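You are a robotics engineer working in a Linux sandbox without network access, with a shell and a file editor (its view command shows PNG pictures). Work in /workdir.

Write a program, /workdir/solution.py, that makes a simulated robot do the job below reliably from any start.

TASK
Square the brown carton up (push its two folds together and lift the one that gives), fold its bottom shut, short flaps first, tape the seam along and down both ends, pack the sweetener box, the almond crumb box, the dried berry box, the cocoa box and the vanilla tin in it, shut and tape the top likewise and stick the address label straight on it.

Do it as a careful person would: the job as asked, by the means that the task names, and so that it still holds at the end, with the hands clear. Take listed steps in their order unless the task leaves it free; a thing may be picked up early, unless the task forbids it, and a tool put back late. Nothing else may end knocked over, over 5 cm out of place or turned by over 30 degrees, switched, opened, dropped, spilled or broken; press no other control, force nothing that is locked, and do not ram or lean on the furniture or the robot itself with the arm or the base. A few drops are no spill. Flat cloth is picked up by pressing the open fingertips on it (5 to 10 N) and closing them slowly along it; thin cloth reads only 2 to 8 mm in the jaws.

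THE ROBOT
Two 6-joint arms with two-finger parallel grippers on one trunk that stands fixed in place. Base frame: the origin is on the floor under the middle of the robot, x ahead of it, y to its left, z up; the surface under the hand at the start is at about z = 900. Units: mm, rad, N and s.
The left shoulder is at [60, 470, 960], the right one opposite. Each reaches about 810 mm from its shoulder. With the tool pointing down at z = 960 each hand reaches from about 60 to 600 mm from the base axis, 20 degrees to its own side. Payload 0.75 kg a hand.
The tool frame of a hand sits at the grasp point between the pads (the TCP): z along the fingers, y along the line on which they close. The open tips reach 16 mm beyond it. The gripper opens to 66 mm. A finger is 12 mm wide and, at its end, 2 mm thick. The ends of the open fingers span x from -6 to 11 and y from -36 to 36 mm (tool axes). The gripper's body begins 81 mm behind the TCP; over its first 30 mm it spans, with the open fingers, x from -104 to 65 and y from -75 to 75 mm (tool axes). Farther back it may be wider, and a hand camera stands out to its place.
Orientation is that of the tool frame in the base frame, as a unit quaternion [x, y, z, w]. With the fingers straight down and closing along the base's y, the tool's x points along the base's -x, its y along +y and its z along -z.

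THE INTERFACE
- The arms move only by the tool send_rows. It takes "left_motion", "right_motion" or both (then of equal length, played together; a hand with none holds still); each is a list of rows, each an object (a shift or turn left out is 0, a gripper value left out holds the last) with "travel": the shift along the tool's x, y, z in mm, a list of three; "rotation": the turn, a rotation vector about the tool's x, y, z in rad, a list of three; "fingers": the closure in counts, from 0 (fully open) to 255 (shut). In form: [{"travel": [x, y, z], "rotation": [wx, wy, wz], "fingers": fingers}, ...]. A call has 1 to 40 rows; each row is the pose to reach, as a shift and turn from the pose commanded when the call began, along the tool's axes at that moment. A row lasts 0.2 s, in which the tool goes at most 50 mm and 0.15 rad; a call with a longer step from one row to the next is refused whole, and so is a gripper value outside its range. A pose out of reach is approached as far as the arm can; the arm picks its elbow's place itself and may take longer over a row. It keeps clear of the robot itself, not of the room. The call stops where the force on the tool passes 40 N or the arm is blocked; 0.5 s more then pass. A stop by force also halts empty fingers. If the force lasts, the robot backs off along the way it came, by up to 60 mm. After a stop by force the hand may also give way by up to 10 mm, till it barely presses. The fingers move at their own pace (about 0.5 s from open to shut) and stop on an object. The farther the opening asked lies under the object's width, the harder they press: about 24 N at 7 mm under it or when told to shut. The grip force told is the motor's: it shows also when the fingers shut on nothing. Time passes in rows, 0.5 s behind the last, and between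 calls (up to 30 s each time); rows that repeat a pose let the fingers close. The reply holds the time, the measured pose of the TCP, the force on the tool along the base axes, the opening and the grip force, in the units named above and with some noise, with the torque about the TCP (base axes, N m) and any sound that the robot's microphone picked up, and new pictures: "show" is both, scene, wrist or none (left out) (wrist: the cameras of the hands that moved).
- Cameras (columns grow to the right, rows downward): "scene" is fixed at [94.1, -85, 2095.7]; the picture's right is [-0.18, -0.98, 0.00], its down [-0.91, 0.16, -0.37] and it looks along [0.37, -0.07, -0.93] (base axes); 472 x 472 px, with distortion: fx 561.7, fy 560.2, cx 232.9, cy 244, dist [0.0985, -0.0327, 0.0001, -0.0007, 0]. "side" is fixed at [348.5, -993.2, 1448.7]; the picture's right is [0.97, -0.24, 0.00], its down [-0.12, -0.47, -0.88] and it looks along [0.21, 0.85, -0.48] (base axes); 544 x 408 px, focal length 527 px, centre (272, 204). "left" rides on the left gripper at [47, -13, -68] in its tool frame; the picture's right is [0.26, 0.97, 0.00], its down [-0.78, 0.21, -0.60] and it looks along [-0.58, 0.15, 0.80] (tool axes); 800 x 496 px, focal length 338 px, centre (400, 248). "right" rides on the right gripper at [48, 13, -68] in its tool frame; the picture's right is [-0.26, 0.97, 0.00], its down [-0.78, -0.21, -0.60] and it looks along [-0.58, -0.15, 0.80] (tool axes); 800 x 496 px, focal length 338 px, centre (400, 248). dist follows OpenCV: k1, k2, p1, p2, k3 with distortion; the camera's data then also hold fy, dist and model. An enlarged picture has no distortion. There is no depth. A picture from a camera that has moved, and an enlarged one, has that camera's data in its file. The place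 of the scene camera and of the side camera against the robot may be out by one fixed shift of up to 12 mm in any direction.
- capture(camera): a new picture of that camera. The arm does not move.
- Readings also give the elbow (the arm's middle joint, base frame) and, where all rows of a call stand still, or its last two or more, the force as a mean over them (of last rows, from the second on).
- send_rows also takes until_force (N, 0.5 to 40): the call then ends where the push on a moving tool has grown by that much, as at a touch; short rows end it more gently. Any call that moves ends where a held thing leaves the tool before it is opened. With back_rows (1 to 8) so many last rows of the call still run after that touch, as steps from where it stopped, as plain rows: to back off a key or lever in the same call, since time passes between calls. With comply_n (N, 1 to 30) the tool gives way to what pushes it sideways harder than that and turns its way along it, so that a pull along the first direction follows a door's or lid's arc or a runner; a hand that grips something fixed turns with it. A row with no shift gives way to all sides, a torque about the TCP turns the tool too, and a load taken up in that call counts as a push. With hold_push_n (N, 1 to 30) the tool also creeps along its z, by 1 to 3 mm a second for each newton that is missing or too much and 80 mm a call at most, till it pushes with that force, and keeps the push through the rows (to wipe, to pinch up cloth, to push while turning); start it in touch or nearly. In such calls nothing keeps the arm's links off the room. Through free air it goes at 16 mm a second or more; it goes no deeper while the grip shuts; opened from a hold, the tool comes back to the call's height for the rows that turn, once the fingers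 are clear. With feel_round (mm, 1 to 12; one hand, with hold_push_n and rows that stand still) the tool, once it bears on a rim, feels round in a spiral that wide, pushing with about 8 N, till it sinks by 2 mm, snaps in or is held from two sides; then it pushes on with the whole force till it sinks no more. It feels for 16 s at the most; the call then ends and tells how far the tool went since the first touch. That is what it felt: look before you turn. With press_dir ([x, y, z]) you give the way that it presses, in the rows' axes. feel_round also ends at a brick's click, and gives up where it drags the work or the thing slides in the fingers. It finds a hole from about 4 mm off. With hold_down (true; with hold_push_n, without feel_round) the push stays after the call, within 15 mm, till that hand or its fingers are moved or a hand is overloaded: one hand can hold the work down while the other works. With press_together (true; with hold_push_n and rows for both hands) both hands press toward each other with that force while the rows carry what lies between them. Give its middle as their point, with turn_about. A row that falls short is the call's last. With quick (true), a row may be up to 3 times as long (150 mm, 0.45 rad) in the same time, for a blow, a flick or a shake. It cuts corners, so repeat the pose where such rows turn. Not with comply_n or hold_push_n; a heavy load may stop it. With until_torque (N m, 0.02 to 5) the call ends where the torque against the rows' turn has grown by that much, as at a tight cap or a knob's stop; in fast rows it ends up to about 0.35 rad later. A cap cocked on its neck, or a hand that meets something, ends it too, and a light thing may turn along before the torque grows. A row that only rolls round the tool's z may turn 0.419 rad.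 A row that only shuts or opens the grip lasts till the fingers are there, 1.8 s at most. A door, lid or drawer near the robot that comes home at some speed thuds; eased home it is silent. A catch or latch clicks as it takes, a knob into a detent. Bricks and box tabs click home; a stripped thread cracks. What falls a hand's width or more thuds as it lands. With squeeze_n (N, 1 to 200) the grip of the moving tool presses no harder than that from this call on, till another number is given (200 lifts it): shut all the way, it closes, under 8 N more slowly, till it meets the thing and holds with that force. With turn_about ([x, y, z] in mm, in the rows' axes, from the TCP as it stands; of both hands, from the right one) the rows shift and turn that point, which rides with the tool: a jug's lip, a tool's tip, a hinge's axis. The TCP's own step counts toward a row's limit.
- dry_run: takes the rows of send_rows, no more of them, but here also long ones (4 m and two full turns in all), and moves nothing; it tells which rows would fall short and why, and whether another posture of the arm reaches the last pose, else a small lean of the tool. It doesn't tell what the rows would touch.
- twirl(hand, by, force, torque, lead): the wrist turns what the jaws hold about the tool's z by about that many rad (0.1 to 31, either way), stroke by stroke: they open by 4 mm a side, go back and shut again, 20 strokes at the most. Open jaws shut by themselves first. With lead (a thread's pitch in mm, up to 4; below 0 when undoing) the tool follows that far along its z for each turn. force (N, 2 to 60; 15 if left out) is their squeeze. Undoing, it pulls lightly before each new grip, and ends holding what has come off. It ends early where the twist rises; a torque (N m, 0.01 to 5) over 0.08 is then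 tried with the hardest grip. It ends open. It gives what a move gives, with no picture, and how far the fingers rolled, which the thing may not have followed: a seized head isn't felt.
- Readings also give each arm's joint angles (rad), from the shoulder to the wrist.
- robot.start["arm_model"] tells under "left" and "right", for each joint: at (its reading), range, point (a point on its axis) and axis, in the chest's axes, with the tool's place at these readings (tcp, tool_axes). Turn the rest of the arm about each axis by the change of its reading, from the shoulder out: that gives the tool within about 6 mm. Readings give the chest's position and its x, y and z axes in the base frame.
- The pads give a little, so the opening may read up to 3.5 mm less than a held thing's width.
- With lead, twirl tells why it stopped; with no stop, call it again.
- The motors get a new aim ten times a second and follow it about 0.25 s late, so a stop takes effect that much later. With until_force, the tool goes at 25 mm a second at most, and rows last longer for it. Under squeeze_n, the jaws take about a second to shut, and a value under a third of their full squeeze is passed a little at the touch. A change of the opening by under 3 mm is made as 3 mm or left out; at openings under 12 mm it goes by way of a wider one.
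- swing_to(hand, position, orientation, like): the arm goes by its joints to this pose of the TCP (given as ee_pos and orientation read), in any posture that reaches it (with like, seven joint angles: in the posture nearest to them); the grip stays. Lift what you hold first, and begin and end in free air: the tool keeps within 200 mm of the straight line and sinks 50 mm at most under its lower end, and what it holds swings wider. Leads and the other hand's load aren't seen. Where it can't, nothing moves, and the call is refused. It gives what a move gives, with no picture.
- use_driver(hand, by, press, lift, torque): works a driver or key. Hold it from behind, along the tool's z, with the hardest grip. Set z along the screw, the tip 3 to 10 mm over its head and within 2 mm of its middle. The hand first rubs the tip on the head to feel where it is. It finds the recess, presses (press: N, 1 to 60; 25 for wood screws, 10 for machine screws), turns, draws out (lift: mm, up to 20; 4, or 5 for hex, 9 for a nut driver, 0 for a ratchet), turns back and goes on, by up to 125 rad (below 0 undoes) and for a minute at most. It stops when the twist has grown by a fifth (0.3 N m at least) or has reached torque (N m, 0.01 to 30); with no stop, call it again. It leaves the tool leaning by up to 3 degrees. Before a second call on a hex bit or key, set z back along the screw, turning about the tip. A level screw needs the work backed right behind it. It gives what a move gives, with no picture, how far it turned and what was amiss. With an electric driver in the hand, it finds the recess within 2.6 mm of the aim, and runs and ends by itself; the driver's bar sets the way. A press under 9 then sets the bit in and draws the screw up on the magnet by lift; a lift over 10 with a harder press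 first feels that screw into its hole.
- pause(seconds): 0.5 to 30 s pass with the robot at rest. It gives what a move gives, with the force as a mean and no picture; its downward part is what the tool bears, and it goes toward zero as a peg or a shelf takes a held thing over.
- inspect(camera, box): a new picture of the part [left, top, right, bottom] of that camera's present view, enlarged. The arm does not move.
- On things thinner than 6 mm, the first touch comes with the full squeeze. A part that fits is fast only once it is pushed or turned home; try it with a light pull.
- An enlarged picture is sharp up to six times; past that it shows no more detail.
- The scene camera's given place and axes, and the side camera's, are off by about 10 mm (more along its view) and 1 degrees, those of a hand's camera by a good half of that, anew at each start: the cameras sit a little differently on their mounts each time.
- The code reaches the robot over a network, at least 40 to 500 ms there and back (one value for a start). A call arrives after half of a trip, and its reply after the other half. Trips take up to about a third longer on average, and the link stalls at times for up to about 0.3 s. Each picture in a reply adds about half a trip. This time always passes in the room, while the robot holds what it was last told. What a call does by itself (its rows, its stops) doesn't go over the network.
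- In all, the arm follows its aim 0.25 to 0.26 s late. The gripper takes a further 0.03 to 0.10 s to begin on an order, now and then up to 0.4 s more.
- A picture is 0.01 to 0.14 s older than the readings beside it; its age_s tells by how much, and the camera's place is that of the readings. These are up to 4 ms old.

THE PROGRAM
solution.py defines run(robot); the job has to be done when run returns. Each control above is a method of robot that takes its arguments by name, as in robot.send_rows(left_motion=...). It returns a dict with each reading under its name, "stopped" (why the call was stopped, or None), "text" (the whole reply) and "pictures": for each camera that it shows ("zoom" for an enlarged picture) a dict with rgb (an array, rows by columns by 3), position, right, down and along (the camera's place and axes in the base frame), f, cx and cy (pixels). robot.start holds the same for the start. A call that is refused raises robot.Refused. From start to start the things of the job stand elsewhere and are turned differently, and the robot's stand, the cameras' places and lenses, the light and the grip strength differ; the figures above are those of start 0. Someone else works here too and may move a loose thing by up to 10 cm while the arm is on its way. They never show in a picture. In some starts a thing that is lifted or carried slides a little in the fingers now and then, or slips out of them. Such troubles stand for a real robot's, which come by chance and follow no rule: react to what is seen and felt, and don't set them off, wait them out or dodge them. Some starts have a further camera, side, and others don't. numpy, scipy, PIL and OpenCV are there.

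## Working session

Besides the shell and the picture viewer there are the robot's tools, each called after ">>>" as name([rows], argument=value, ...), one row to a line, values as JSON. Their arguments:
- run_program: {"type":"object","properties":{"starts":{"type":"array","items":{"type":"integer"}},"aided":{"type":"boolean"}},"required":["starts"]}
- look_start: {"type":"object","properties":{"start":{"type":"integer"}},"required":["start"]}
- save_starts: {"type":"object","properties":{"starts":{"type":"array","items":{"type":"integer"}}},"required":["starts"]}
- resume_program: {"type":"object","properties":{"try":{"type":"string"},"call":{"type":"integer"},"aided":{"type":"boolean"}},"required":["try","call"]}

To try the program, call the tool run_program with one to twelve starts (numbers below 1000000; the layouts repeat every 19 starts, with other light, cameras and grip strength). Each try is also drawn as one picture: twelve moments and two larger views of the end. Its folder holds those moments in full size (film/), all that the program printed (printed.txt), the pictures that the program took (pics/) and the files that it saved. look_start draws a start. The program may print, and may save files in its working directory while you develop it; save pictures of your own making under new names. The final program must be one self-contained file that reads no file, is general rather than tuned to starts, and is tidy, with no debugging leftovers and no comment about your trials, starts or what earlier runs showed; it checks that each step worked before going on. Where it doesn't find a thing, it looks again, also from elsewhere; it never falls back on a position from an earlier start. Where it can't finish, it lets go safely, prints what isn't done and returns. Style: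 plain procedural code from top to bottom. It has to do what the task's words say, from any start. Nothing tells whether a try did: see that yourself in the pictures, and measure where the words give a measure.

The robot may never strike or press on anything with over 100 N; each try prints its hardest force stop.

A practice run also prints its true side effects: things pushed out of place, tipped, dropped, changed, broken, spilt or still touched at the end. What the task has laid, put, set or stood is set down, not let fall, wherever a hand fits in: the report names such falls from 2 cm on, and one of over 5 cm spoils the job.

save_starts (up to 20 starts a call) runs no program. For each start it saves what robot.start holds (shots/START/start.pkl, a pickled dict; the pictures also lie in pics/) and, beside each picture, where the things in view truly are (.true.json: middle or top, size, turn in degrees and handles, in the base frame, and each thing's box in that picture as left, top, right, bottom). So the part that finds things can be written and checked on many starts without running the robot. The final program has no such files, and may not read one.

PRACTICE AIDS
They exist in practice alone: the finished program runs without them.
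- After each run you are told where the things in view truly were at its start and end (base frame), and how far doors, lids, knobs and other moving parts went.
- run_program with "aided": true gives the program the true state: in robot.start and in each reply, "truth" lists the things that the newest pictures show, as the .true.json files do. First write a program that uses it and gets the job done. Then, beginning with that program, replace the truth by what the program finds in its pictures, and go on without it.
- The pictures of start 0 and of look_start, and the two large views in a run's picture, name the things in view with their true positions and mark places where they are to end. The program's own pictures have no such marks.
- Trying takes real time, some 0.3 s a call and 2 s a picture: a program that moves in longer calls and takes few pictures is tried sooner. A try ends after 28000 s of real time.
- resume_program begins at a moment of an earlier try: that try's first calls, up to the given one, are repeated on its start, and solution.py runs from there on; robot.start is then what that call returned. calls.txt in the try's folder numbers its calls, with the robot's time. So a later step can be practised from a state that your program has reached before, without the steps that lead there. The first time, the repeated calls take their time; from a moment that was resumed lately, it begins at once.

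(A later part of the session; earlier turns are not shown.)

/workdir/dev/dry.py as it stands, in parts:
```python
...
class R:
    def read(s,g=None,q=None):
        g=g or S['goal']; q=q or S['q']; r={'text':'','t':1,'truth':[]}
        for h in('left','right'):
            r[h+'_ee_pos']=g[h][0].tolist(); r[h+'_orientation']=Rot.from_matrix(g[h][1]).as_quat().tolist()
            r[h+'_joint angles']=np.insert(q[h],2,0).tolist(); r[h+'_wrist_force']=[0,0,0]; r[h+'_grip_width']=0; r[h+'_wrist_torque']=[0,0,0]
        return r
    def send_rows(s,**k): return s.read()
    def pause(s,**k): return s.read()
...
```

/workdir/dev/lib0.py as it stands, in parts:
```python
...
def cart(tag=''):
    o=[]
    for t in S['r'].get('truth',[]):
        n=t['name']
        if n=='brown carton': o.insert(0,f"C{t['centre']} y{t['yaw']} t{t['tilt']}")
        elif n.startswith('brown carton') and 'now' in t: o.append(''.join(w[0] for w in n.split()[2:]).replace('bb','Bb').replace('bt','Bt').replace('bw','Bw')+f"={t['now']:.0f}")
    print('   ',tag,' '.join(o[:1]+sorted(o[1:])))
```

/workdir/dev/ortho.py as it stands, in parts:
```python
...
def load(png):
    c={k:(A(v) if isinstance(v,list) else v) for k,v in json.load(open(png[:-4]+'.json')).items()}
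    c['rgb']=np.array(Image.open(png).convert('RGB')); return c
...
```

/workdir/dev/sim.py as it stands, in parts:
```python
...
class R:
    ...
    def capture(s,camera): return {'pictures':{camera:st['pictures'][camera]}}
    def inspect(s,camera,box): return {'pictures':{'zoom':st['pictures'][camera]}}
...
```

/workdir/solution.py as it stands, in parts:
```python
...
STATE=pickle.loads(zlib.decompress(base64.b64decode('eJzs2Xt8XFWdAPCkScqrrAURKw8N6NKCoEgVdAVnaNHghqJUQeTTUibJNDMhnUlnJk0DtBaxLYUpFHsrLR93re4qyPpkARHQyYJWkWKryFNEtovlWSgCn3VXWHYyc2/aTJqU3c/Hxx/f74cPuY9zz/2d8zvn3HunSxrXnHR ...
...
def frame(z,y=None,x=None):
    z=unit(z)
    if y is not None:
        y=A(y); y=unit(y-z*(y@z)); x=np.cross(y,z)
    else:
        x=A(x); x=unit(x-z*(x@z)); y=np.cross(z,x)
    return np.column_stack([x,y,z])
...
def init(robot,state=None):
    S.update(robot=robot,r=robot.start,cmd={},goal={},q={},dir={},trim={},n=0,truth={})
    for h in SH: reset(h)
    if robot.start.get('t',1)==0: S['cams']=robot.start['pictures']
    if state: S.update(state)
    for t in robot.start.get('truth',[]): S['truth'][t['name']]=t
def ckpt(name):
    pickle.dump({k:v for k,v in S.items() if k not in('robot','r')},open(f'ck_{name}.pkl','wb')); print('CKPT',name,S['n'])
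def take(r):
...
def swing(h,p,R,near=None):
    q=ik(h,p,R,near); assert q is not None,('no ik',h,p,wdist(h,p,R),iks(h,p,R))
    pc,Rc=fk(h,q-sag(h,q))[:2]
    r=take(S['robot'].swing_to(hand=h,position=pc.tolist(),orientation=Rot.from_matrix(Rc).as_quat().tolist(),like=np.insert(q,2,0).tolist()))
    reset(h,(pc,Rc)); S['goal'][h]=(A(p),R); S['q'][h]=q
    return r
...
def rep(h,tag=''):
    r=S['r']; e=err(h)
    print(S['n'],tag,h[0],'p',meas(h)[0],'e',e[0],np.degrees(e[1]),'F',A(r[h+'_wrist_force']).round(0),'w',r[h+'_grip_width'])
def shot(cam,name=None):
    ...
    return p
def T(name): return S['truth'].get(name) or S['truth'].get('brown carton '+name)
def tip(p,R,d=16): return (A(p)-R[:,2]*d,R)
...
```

```bash
mkdir -p /workdir/src && cd /workdir/src && cat > a_base.py <<'E'
"""Makes up the brown carton, packs it, tapes it and labels it.

Units are mm, degrees and seconds; joint angles are in rad.
A frame is (origin, axes). The carton's frame has its origin on the table under the
carton's middle, and the axes: across (away from the robot), along (to the left), up.
A hand's pose is (point between the fingertips, tool axes[, opening of the jaws]).
"""
import itertools

import cv2
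import numpy as np
from scipy.optimize import least_squares
from scipy.spatial.transform import Rotation

S = {}  # the robot, its last readings and what is known of the scene


class Failed(Exception):
    """A step could not be done."""


# ---------------------------------------------------------------- geometry

def vec(*a):
    return np.array(a if len(a) > 1 else a[0], float)


X, Y, UP = np.eye(3)
norm = np.linalg.norm


def unit(v):
    return v / norm(v)


def sin(deg):
    return np.sin(np.radians(deg))


def cos(deg):
    return np.cos(np.radians(deg))


def rx(deg):
    c, s = cos(deg), sin(deg)
    return vec([1, 0, 0], [0, c, -s], [0, s, c])


def ry(deg):
    c, s = cos(deg), sin(deg)
    return vec([c, 0, s], [0, 1, 0], [-s, 0, c])


def rz(deg):
    c, s = cos(deg), sin(deg)
    return vec([c, -s, 0], [s, c, 0], [0, 0, 1])


def rot(v):
    return Rotation.from_rotvec(v).as_matrix()


def rotvec(R):
    return Rotation.from_matrix(R).as_rotvec()


def heading(v):
    return np.degrees(np.arctan2(v[1], v[0]))


def wrap(deg, period=360):
    return (deg + period / 2) % period - period / 2


def aim(azimuth, dip, roll=0):
    """Tool axes for fingers that point that way; at roll 0 the jaws close level."""
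    return rz(azimuth) @ ry(90 + dip) @ rz(roll)


def at(frame, *local):
    return frame[0] + frame[1] @ vec(*local)


def local(frame, p):
    return (p - frame[0]) @ frame[1]


# ---------------------------------------------------------------- the arms

SHOULDER = {'left': vec(60, 470, 960), 'right': vec(60, -470, 960)}
MIRROR = {'left': -1, 'right': 1}
UPPER_ARM, FOREARM, HAND, ELBOW_OFFSET = 305.94, 300.0, 216.0, 0.1974
TIP = 16.0       # fingertips beyond the TCP
REACH = 595.0    # shoulder to wrist
OPEN = 66.0
Q_LOW = vec(-3.02, -1.78, 0.06, -3.02, 0.03, -3.02)
Q_HIGH = vec(3.02, 1.19, 3.07, 3.02, 2.17, 3.02)
FRICTION = vec(.0045, .008, .008, .0024, .003, .005)  # how far each joint trails its command


def forward(hand, q):
    """Fingertips, tool axes, elbow and wrist for six joint angles."""
    d, m = np.degrees(q), MIRROR[hand]
    base = rz(m * d[0])
    fore = base @ ry(d[1] + d[2])
    R = fore @ rz(m * d[3]) @ ry(d[4]) @ rz(m * d[5])
    elbow = SHOULDER[hand] + base @ ry(np.degrees(q[1] + ELBOW_OFFSET))[:, 2] * UPPER_ARM
    wrist = elbow + fore[:, 2] * FOREARM
    return wrist + R[:, 2] * HAND, R, elbow, wrist


def inverse(hand, p, R):
    """Joint angles for a pose, or None."""
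    d, m = p - R[:, 2] * HAND - SHOULDER[hand], MIRROR[hand]
    far = norm(d)
    if not 60 < far < UPPER_ARM + FOREARM - 1:
        return None
    turn, lean = np.arctan2(d[1], d[0]), np.arccos(d[2] / far)
    a = np.arccos((UPPER_ARM**2 + far**2 - FOREARM**2) / (2 * UPPER_ARM * far))
    b = np.arccos((FOREARM**2 + far**2 - UPPER_ARM**2) / (2 * FOREARM * far))
    M = (rz(np.degrees(turn)) @ ry(np.degrees(lean + b))).T @ R
    q = vec(m * turn, lean - a - ELBOW_OFFSET, a + b + ELBOW_OFFSET,
            m * np.arctan2(M[1, 2], M[0, 2]), np.arccos(np.clip(M[2, 2], -1, 1)),
            m * np.arctan2(M[2, 1], -M[2, 0]))
    return q if (q > Q_LOW).all() and (q < Q_HIGH).all() else None


def stretch(hand, p, R):
    return norm(p - R[:, 2] * HAND - SHOULDER[hand])


def reachable(hand, p, R, *_):
    return stretch(hand, p, R) <= REACH and inverse(hand, p, R) is not None


def within_reach(hand, p, R):
    """The tool axes, leaned about the fingertips as far as the arm's length demands."""
    if stretch(hand, p, R) <= REACH:
        return R
    d = p - SHOULDER[hand]
    allowed = np.arccos(np.clip((d @ d + HAND**2 - REACH**2) / (2 * HAND * norm(d)), -1, 1))
    return rot(unit(np.cross(R[:, 2], d)) * (np.arccos(R[:, 2] @ unit(d)) - allowed)) @ R


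def sag(hand, q):
    """How far the joints give under the arm's own weight."""
    _, R, elbow, wrist = forward(hand, q)
    out = vec(np.cos(q[0]), MIRROR[hand] * np.sin(q[0]), 0)
    upper, fore = (elbow - SHOULDER[hand]) @ out / 300, (wrist - elbow) @ out / 300
    tool, moment = R[:, 2] @ out, np.cross(UP, R[:, 2])
    pitch_axis = R @ rz(-MIRROR[hand] * np.degrees(q[5]))[:, 1]
    return vec(0, .0164 * upper + .0097 * fore + .0047 * tool, .011 * fore - .002 * tool,
               .015 * MIRROR[hand] * moment @ unit(wrist - elbow), .005 * moment @ pitch_axis, 0)


# ---------------------------------------------------------------- clearance

def hand_points(hand, opening):
    """Points on the hand's surface (x, y, z from the fingertips, radius) in tool axes."""
    points = []
    for side in (-1, 1):
        for back in (0, 12, 24, 36, 52, 68):
            wide, thick = 6 + .34 * back, 2 + .36 * back
            points += [(x, side * (opening / 2 + y), -back, 0)
                       for x in (-wide, 0, wide) for y in (0, thick)]
    points += [(x, y, z, 0) for x in (-22, 22) for y in range(-75, 76, 15) for z in (-94, -124)]
    points += [(x, y, z, 0) for x in (-104, -80, -55) for y in (-22, 0, 22) for z in (-114, -156)]
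    points += [(55, 15 * MIRROR[hand], -92, 16), (35, 15 * MIRROR[hand], -102, 8)]
    return vec(points + [(0, 0, z, 35) for z in (-151, -181, -216)])


def block(centre, axes, size):
    return vec(centre), axes, vec(size) / 2


def distance(points, thing):
    centre, axes, half = thing
    d = np.abs((points[:, :3] - centre) @ axes) - half
    return (norm(np.maximum(d, 0), axis=1) + np.minimum(d.max(1), 0) - points[:, 3]).min()


def clearance(hand, p, R, opening, things):
    """The least distance between the hand in that pose and some blocks."""
    points = hand_points(hand, opening)
    points[:, :3] = p + points[:, :3] @ R.T
    return min((distance(points, t) for t in things), default=99.)


# ---------------------------------------------------------------- motion

def note(reply):
    """Keeps the readings of a reply, and what was heard."""
    S['calls'] += 1  #D
    S['read'].update(reply)
    S['heard'] += [word.strip() for word in (reply.get('heard') or '').split(',') if word]
    dev_note(reply)  #D
    return reply


def where(hand):
    R = Rotation.from_quat(S['read'][hand + '_orientation']).as_matrix()
    return vec(S['read'][hand + '_ee_pos']) + R[:, 2] * TIP, R


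def width(hand):
    return S['read'][hand + '_grip_width']


def goal(hand):
    return S[hand]['goal']


def lag(hand):
    """From where the fingertips are told to be to where they are."""
    return where(hand)[0] - goal(hand)[0]


def restart_arm(hand, stopped):
    """Takes the arm's state from its readings."""
    q = np.delete(vec(S['read'][hand + '_joint angles']), 2)
    sent = where(hand) if stopped else forward(hand, q - sag(hand, q))[:2]
    opening = S[hand]['goal'][2] if hand in S else width(hand)
    S[hand] = {'goal': (*where(hand), opening), 'sent': sent, 'q': q,
               'slack': np.zeros(6), 'trim': np.zeros(6)}


def between(a, b, t):
    """The pose at the share t of the way from a to b."""
    return (a[0] + (b[0] - a[0]) * t, a[1] @ rot(rotvec(a[1].T @ b[1]) * t), a[2] + (b[2] - a[2]) * t)


def rows_needed(a, b, speed, spin):
    turn = np.degrees(norm(rotvec(a[1].T @ b[1])))
    return max(1, int(np.ceil(max(norm(b[0] - a[0]) / speed, turn / spin) - 1e-6)))


def commands(hand, path, keep_trim):
    """What to tell the arm so that it follows the path despite sag and friction."""
    arm, out = dict(S[hand]), []
    for p, R, opening in path:
        if not keep_trim:
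            moved = norm(p - arm['goal'][0]) / 200 + norm(rotvec(R.T @ arm['goal'][1]))
            arm['trim'] = arm['trim'] * np.exp(-moved)
        R = within_reach(hand, p, R)
        aimed = p + arm['trim'][:3]
        q = inverse(hand, aimed, within_reach(hand, aimed, rot(arm['trim'][3:]) @ R))
        if q is None or np.abs(q - arm['q']).max() > 1.2:
            dev_reach(hand, p, R, q, arm['q'])  #D
            raise Failed(f'the {hand} hand cannot reach {p.round()}')
        arm['slack'] = np.clip(arm['slack'] + 2 * (q - arm['q']) / FRICTION, -1, 1)
        arm['q'], arm['goal'] = q, (p, R, opening)
        tip, axes = forward(hand, q - sag(hand, q) + FRICTION * arm['slack'])[:2]
        out.append((tip, axes, opening))
    return out, arm


def row(start, pose):
    tcp, tcp0 = pose[0] - pose[1][:, 2] * TIP, start[0] - start[1][:, 2] * TIP
    return {'travel': ((tcp - tcp0) @ start[1]).tolist(),
            'rotation': rotvec(start[1].T @ pose[1]).tolist(),
            'fingers': int(round(255 * (1 - np.clip(pose[2] / OPEN, 0, 1))))}


def play(paths, keep_trim=False):
    """Runs equally long lists of poses, one for each moving hand. False if the arm was stopped."""
    planned = {h: commands(h, path, keep_trim) for h, path in paths.items()}
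    dev_path(paths)  #D
    poses = {h: [(*S[h]['sent'], planned[h][0][0][2])] for h in paths}
    for step in zip(*(planned[h][0] for h in paths)):
        n = max(rows_needed(poses[h][-1], pose, 46, 8.4) for h, pose in zip(paths, step))
        for h, pose in zip(paths, step):
            last = poses[h][-1]
            poses[h] += [between(last, pose, k / n) for k in range(1, n + 1)]
    total = len(poses[h]) - 1
    done, size = 0, int(np.ceil(total / np.ceil(total / 40)))
    while done < total:
        end = min(total, done + size)
        for h in paths:
            for k in range(done + 1, end + 1):
                if norm(rotvec(poses[h][done][1].T @ poses[h][k][1])) > 2.8:
                    end = min(end, k - 1)
        motion = {h + '_motion': [row(poses[h][done], pose) for pose in poses[h][done + 1:end + 1]]
                  for h in paths}
        done = end
        for h in paths:
            S[h] = {**planned[h][1], 'sent': poses[h][end][:2]}
        if note(S['robot'].send_rows(**motion)).get('stopped'):
            for h in paths:
                restart_arm(h, True)
            return False
    return True


def move(speed=30, spin=7, keep_trim=False, **ways):
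    """Moves hands together through a pose or a list of poses, at mm and degrees a row."""
    ways = {h: way if isinstance(way, list) else [way] for h, way in ways.items()}
    paths, last = {h: [] for h in ways}, {h: goal(h) for h in ways}
    for i in range(max(map(len, ways.values()))):
        to = {h: (*way[min(i, len(way) - 1)], last[h][2])[:3] for h, way in ways.items()}
        n = max(rows_needed(last[h], to[h], speed, spin) for h in ways)
        for h in ways:
            paths[h] += [between(last[h], to[h], k / n) for k in range(1, n + 1)]
        last = to
    return play(paths, keep_trim)


def shifted(hand, offset):
    p, R, opening = goal(hand)
    return p + offset, R, opening


def jaws(hand, opening):
    """Opens or shuts the jaws and gives the width that they come to."""
    play({hand: [(*goal(hand)[:2], opening)]}, True)
    return width(hand)


def wait(seconds):
    note(S['robot'].pause(seconds=seconds))


def settle(*hands, within=1.2):
    """Trims the commands until free hands are where they are told to be."""
    for _ in range(3):
        off = [h for h in hands if within < norm(lag(h)) < 15]
        if not off:
            return
        for h in off:
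            error = np.concatenate([lag(h), rotvec(where(h)[1] @ goal(h)[1].T)])
            S[h]['trim'] = S[h]['trim'] - 0.8 * error
        play({h: [goal(h)] for h in off}, True)


def lower_until_stopped(hand, most, step=7):
    """Lowers a hand until it stays behind its command, and gives its fingertips' height."""
    for _ in range(int(np.ceil(most / step))):
        move(speed=3.5, keep_trim=True, **{hand: shifted(hand, -step * UP)})
        if lag(hand)[2] > 4.5:
            return where(hand)[0][2]
    raise Failed(f'the {hand} hand met nothing below it')


def joint_path(hand, pose):
    """Poses on the way to one far off, with the joints turning evenly."""
    p, R, opening = (*pose, goal(hand)[2])[:3]
    q0, q1 = S[hand]['q'], inverse(hand, p, within_reach(hand, p, R))
    if q1 is None:
        dev_reach(hand, p, R, q1, q0)  #D
        raise Failed(f'the {hand} hand cannot reach {p.round()}')
    n = int(np.abs(q1 - q0).max() / 0.15) + 2
    return [(*forward(hand, q0 + (q1 - q0) * k / n)[:2], opening) for k in range(1, n + 1)]


def swing(speed=44, **poses):
    """Brings hands to far poses through free air."""
    return move(speed=speed, spin=8.2, **{h: joint_path(h, pose) for h, pose in poses.items()})


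E
cat > ../dev/devlib.py <<'E'
# ---- development aids
import pickle
from PIL import Image
np.set_printoptions(precision=1, suppress=True, linewidth=200)
def dev_note(r):
    S['now']={t['name']:t for t in r.get('truth',[])} if 'truth' in r else S.get('now',{})
    S.setdefault('truth',{}).update(S['now'])
    if r.get('stopped'): print('  STOP',S['calls'],r['stopped'])
    if r.get('heard'): print('  HEARD',S['calls'],r['heard'])
    if 'short' in r.get('text','').split('truth')[0]: print('  SHORT',S['calls'],[l for l in r['text'].split('\n') if 'short' in l][:2])
def dev_reach(h,p,R,q,q0):
    global Q_LOW,Q_HIGH
    a,b=Q_LOW,Q_HIGH; Q_LOW,Q_HIGH=a-9,b+9; print('  REACH',h,p,R[:,2]*100,round(stretch(h,p,R)),'from',q0,'to',inverse(h,p,within_reach(h,p,R))); Q_LOW,Q_HIGH=a,b
def dev_path(paths): pass
def ckpt(name):
    st={k:v for k,v in S.items() if k not in('robot','read')}
    pickle.dump(st,open(f'ck_{name}.pkl','wb')); print('CKPT',name,S['calls'],'t',S['read'].get('t'))
def rep(h,tag=''):
    e=np.degrees(rotvec(where(h)[1]@goal(h)[1].T))
    print(S['calls'],tag,h[0],where(h)[0].round(),'lag',lag(h),'rot %.1f'%norm(e),'F',vec(S['read'][h+'_wrist_force']).astype(int),'w',width(h))
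def cart(tag=''):
    o=['']
    for n,t in S.get('now',{}).items():
        if n=='brown carton': o[0]=f"C{vec(t['centre']).astype(int)} y{t['yaw']:.0f} t{t['tilt']}"
        elif n.startswith('brown carton') and 'now' in t and abs(t['now'])>=1.5:
            w=n.split(); o.append(w[2][0].upper()+w[3][0]+f"={t['now']:.0f}")
    print('   ',S['calls'],tag,' '.join(o[:1]+sorted(o[1:])))
def tell(word,tag=''):
    for n,t in S.get('now',{}).items():
        if word in n: print('   ',tag,n,t['centre'],t.get('yaw'),t.get('tilt'),t.get('handles',''))
def snap(cam,P=None,rad=200,name='s'):
    if S.get('dry') or cam not in S['dcams'] and P is not None: return
    if P is None: p=note(S['robot'].capture(camera=cam))['pictures'][cam]
    else:
        c=S['dcams'][cam]; d=P-vec(c['position']); z=d@vec(c['along']); h,w=c['shape']
        u=vec(c['cx']+c['f']*(d@vec(c['right']))/z,c['cy']+c['f']*(d@vec(c['down']))/z); s=min(h/2,rad*c['f']/z); sx=s*w/h
        u=np.clip(u,[sx,s],[w-sx,h-s])
        p=note(S['robot'].inspect(camera=cam,box=[int(max(0,u[0]-sx)),int(max(0,u[1]-s)),int(min(w,u[0]+sx)),int(min(h,u[1]+s))]))['pictures']['zoom']
    Image.fromarray(p['rgb']).save(name+'.png')
def dev_begin(robot):
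    S.update(robot=robot,read=dict(robot.start),heard=[],calls=0)
    if STATE: S.update(STATE)
    else:
        S['dcams']={k:{**{a:b for a,b in c.items() if a!='rgb'},'shape':c['rgb'].shape[:2]} for k,c in robot.start['pictures'].items() if k in('scene','side')}
        for h in SHOULDER: restart_arm(h,False)
    dev_note(robot.start)
E
cd ../dev; cat > mk.py <<'E'
#!/usr/bin/env python3
"mk.py [run:ckpt] runner.py -> solution.py (src/a_base, vision given by $V, steps, devlib, runner)"
import sys,os,pickle,base64,zlib,glob
a=sys.argv[1:]; pre='STATE=None\n'
if ':' in a[0]:
    run,ck=a.pop(0).split(':'); d=glob.glob(f'/workdir/runs/{run}*')[0]
    st=pickle.load(open(f'{d}/ck_{ck}.pkl','rb'))
    print(d.split('/')[-1],'call',st['calls'])
    pre='import pickle,base64,zlib\nSTATE=pickle.loads(zlib.decompress(base64.b64decode(%r)))\n'%base64.b64encode(zlib.compress(pickle.dumps(st))).decode()
fs=['src/a_base.py','src/b_world.py']+os.environ.get('V','dev/truth.py').split()+['src/d_steps.py','dev/devlib.py']+['dev/'+f for f in a]
open('/workdir/solution.py','w').write(pre+''.join(open('/workdir/'+f).read()+'\n' for f in fs))
E
python3 - <<'E'
import json
t=json.load(open('/workdir/shots/6/pics/000_scene.true.json'))
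for x in (t if isinstance(t,list) else t['things']): print({k:v for k,v in x.items() if k not in('box',)})
E
```

```text
{'name': 'brown carton', 'centre': [412.0, -75.0, 902.0], 'size': [210.0, 96.0, 4.0], 'yaw': -95.0, 'tilt': 0, 'foot_top_z': [900.0, 903.0]}
{'name': 'sweetener box', 'centre': [560.0, 220.0, 932.0], 'size': [48.0, 85.0, 36.0], 'yaw': -90.0, 'tilt': 0, 'foot_top_z': [914.0, 950.0]}
{'name': 'brown carton inside', 'top': [370.0, -71.0, 976.0], 'size': [198.0, 133.0], 'yaw': -95.0}
{'name': 'almond crumb box', 'centre': [560.0, 140.0, 932.0], 'size': [48.0, 85.0, 36.0], 'yaw': -90.0, 'tilt': 0, 'foot_top_z': [914.0, 950.0]}
{'name': 'dried berry box', 'centre': [385.0, 275.0, 931.0], 'size': [42.0, 62.0, 34.0], 'yaw': -90.0, 'tilt': 0, 'foot_top_z': [914.0, 948.0]}
{'name': 'cocoa box', 'centre': [385.0, 365.0, 931.0], 'size': [42.0, 62.0, 34.0], 'yaw': -90.0, 'tilt': 0, 'foot_top_z': [914.0, 948.0]}
{'name': 'vanilla tin', 'centre': [400.0, 180.0, 934.0], 'size': [43.0, 43.0, 40.0], 'yaw': -90.0, 'tilt': 0, 'foot_top_z': [914.0, 954.0]}
{'name': 'address label', 'centre': [521.0, 350.0, 989.0], 'size': [76.0, 114.0, 0.0], 'yaw': -90.0, 'tilt': 0, 'foot_top_z': [988.0, 990.0]}
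{'name': 'pastry board', 'centre': [470.0, 265.0, 907.0], 'size': [320.0, 300.0, 14.0], 'yaw': -90.0, 'tilt': 0, 'foot_top_z': [900.0, 914.0]}
{'name': 'red tape gun', 'centre': [467.0, -423.0, 929.0], 'size': [307.0, 125.0, 58.0], 'yaw': 0.0, 'tilt': 0, 'foot_top_z': [900.0, 958.0], 'handles': [[373.0, -440.0, 929.0]]}
{'name': 'brown carton left bottom flap', 'centre': [334.0, -35.0, 908.0], 'handles': [[304.0, -56.0, 909.0]], 'moves': 'turns', 'axis': [-0.09, -1.0, 0.03], 'pivot': [371.0, -39.0, 908.0], 'now': 0.0, 'shut_open': [90.0, 0.0]}
{'name': 'label feeder', 'centre': [547.0, 350.0, 951.0], 'size': [120.0, 118.0, 75.0], 'yaw': -90.0, 'tilt': 0, 'foot_top_z': [914.0, 989.0]}
{'name': 'brown carton right bottom flap', 'centre': [316.0, -245.0, 904.0], 'handles': [[290.0, -219.0, 903.0]], 'moves': 'turns', 'axis': [0.09, 1.0, -0.03], 'pivot': [353.0, -248.0, 904.0], 'now': -0.0, 'shut_open': [90.0, 0.0]}
{'name': 'brown carton right wall', 'centre': [397.0, -252.0, 904.0], 'moves': 'turns', 'axis': [-1.0, 0.09, 0.0], 'pivot': [403.0, -180.0, 903.0], 'now': 2.0, 'shut_open': [90.0, 0.0]}
{'name': 'brown carton back bottom flap', 'centre': [315.0, -212.0, 911.0], 'handles': [[284.0, -243.0, 911.0]], 'moves': 'turns', 'axis': [-0.09, -1.0, 0.0], 'pivot': [352.0, -215.0, 911.0], 'now': 0.0, 'shut_open': [90.0, 0.0]}
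{'name': 'brown carton left wall', 'centre': [415.0, -43.0, 908.0], 'moves': 'turns', 'axis': [-1.0, 0.09, 0.0], 'pivot': [409.0, -115.0, 909.0], 'now': 2.0, 'shut_open': [90.0, 0.0]}
```

```bash
cd /workdir; ls; ls src dev runs | head -120
```

```text
dev
mont.py
pics
runs
shots
show_truth.py
solution.py
src
start0
dev:
c16.py
cams.py
devlib.py
dry.py
e1.py
e10.py
e11.py
e12.py
e13.py
e14.py
e15.py
e16.py
e17.py
e18.py
e19.py
e2.py
e20.py
e21.py
e22.py
e23.py
e3.py
e4.py
e5.py
e6.py
e7.py
e8.py
e9.py
fit_k.py
fit_sag.py
g0.py
g1.py
hm.py
k1.py
lib.py
lib0.py
mk.py
mk.sh
ortho.py
sim.py

runs:
002_start0
003_start0
004_start0
005_start16
006_start16
007_start16
008_start16
009_start16
009_start25
010_start16
011_start16
012_start16
013_start16
014_start16
015_start16
016_start16
017_start16
018_start16
019_start16
020_start16
021_start16
022_start16
023_start16
024_start16
025_start16
026_start16
027_start16
028_start16
029_start16
030_start16
031_start16
032_start16
033_start16
034_start16
035_start16
036_start16
037_start16
038_start16
039_start16
040_start16
041_start16
042_start16
043_start16
044_start16
045_start16
046_start16
047_start16
048_start16
049_start16
050_start16
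051_start16
052_start16

src:
a_base.py
```

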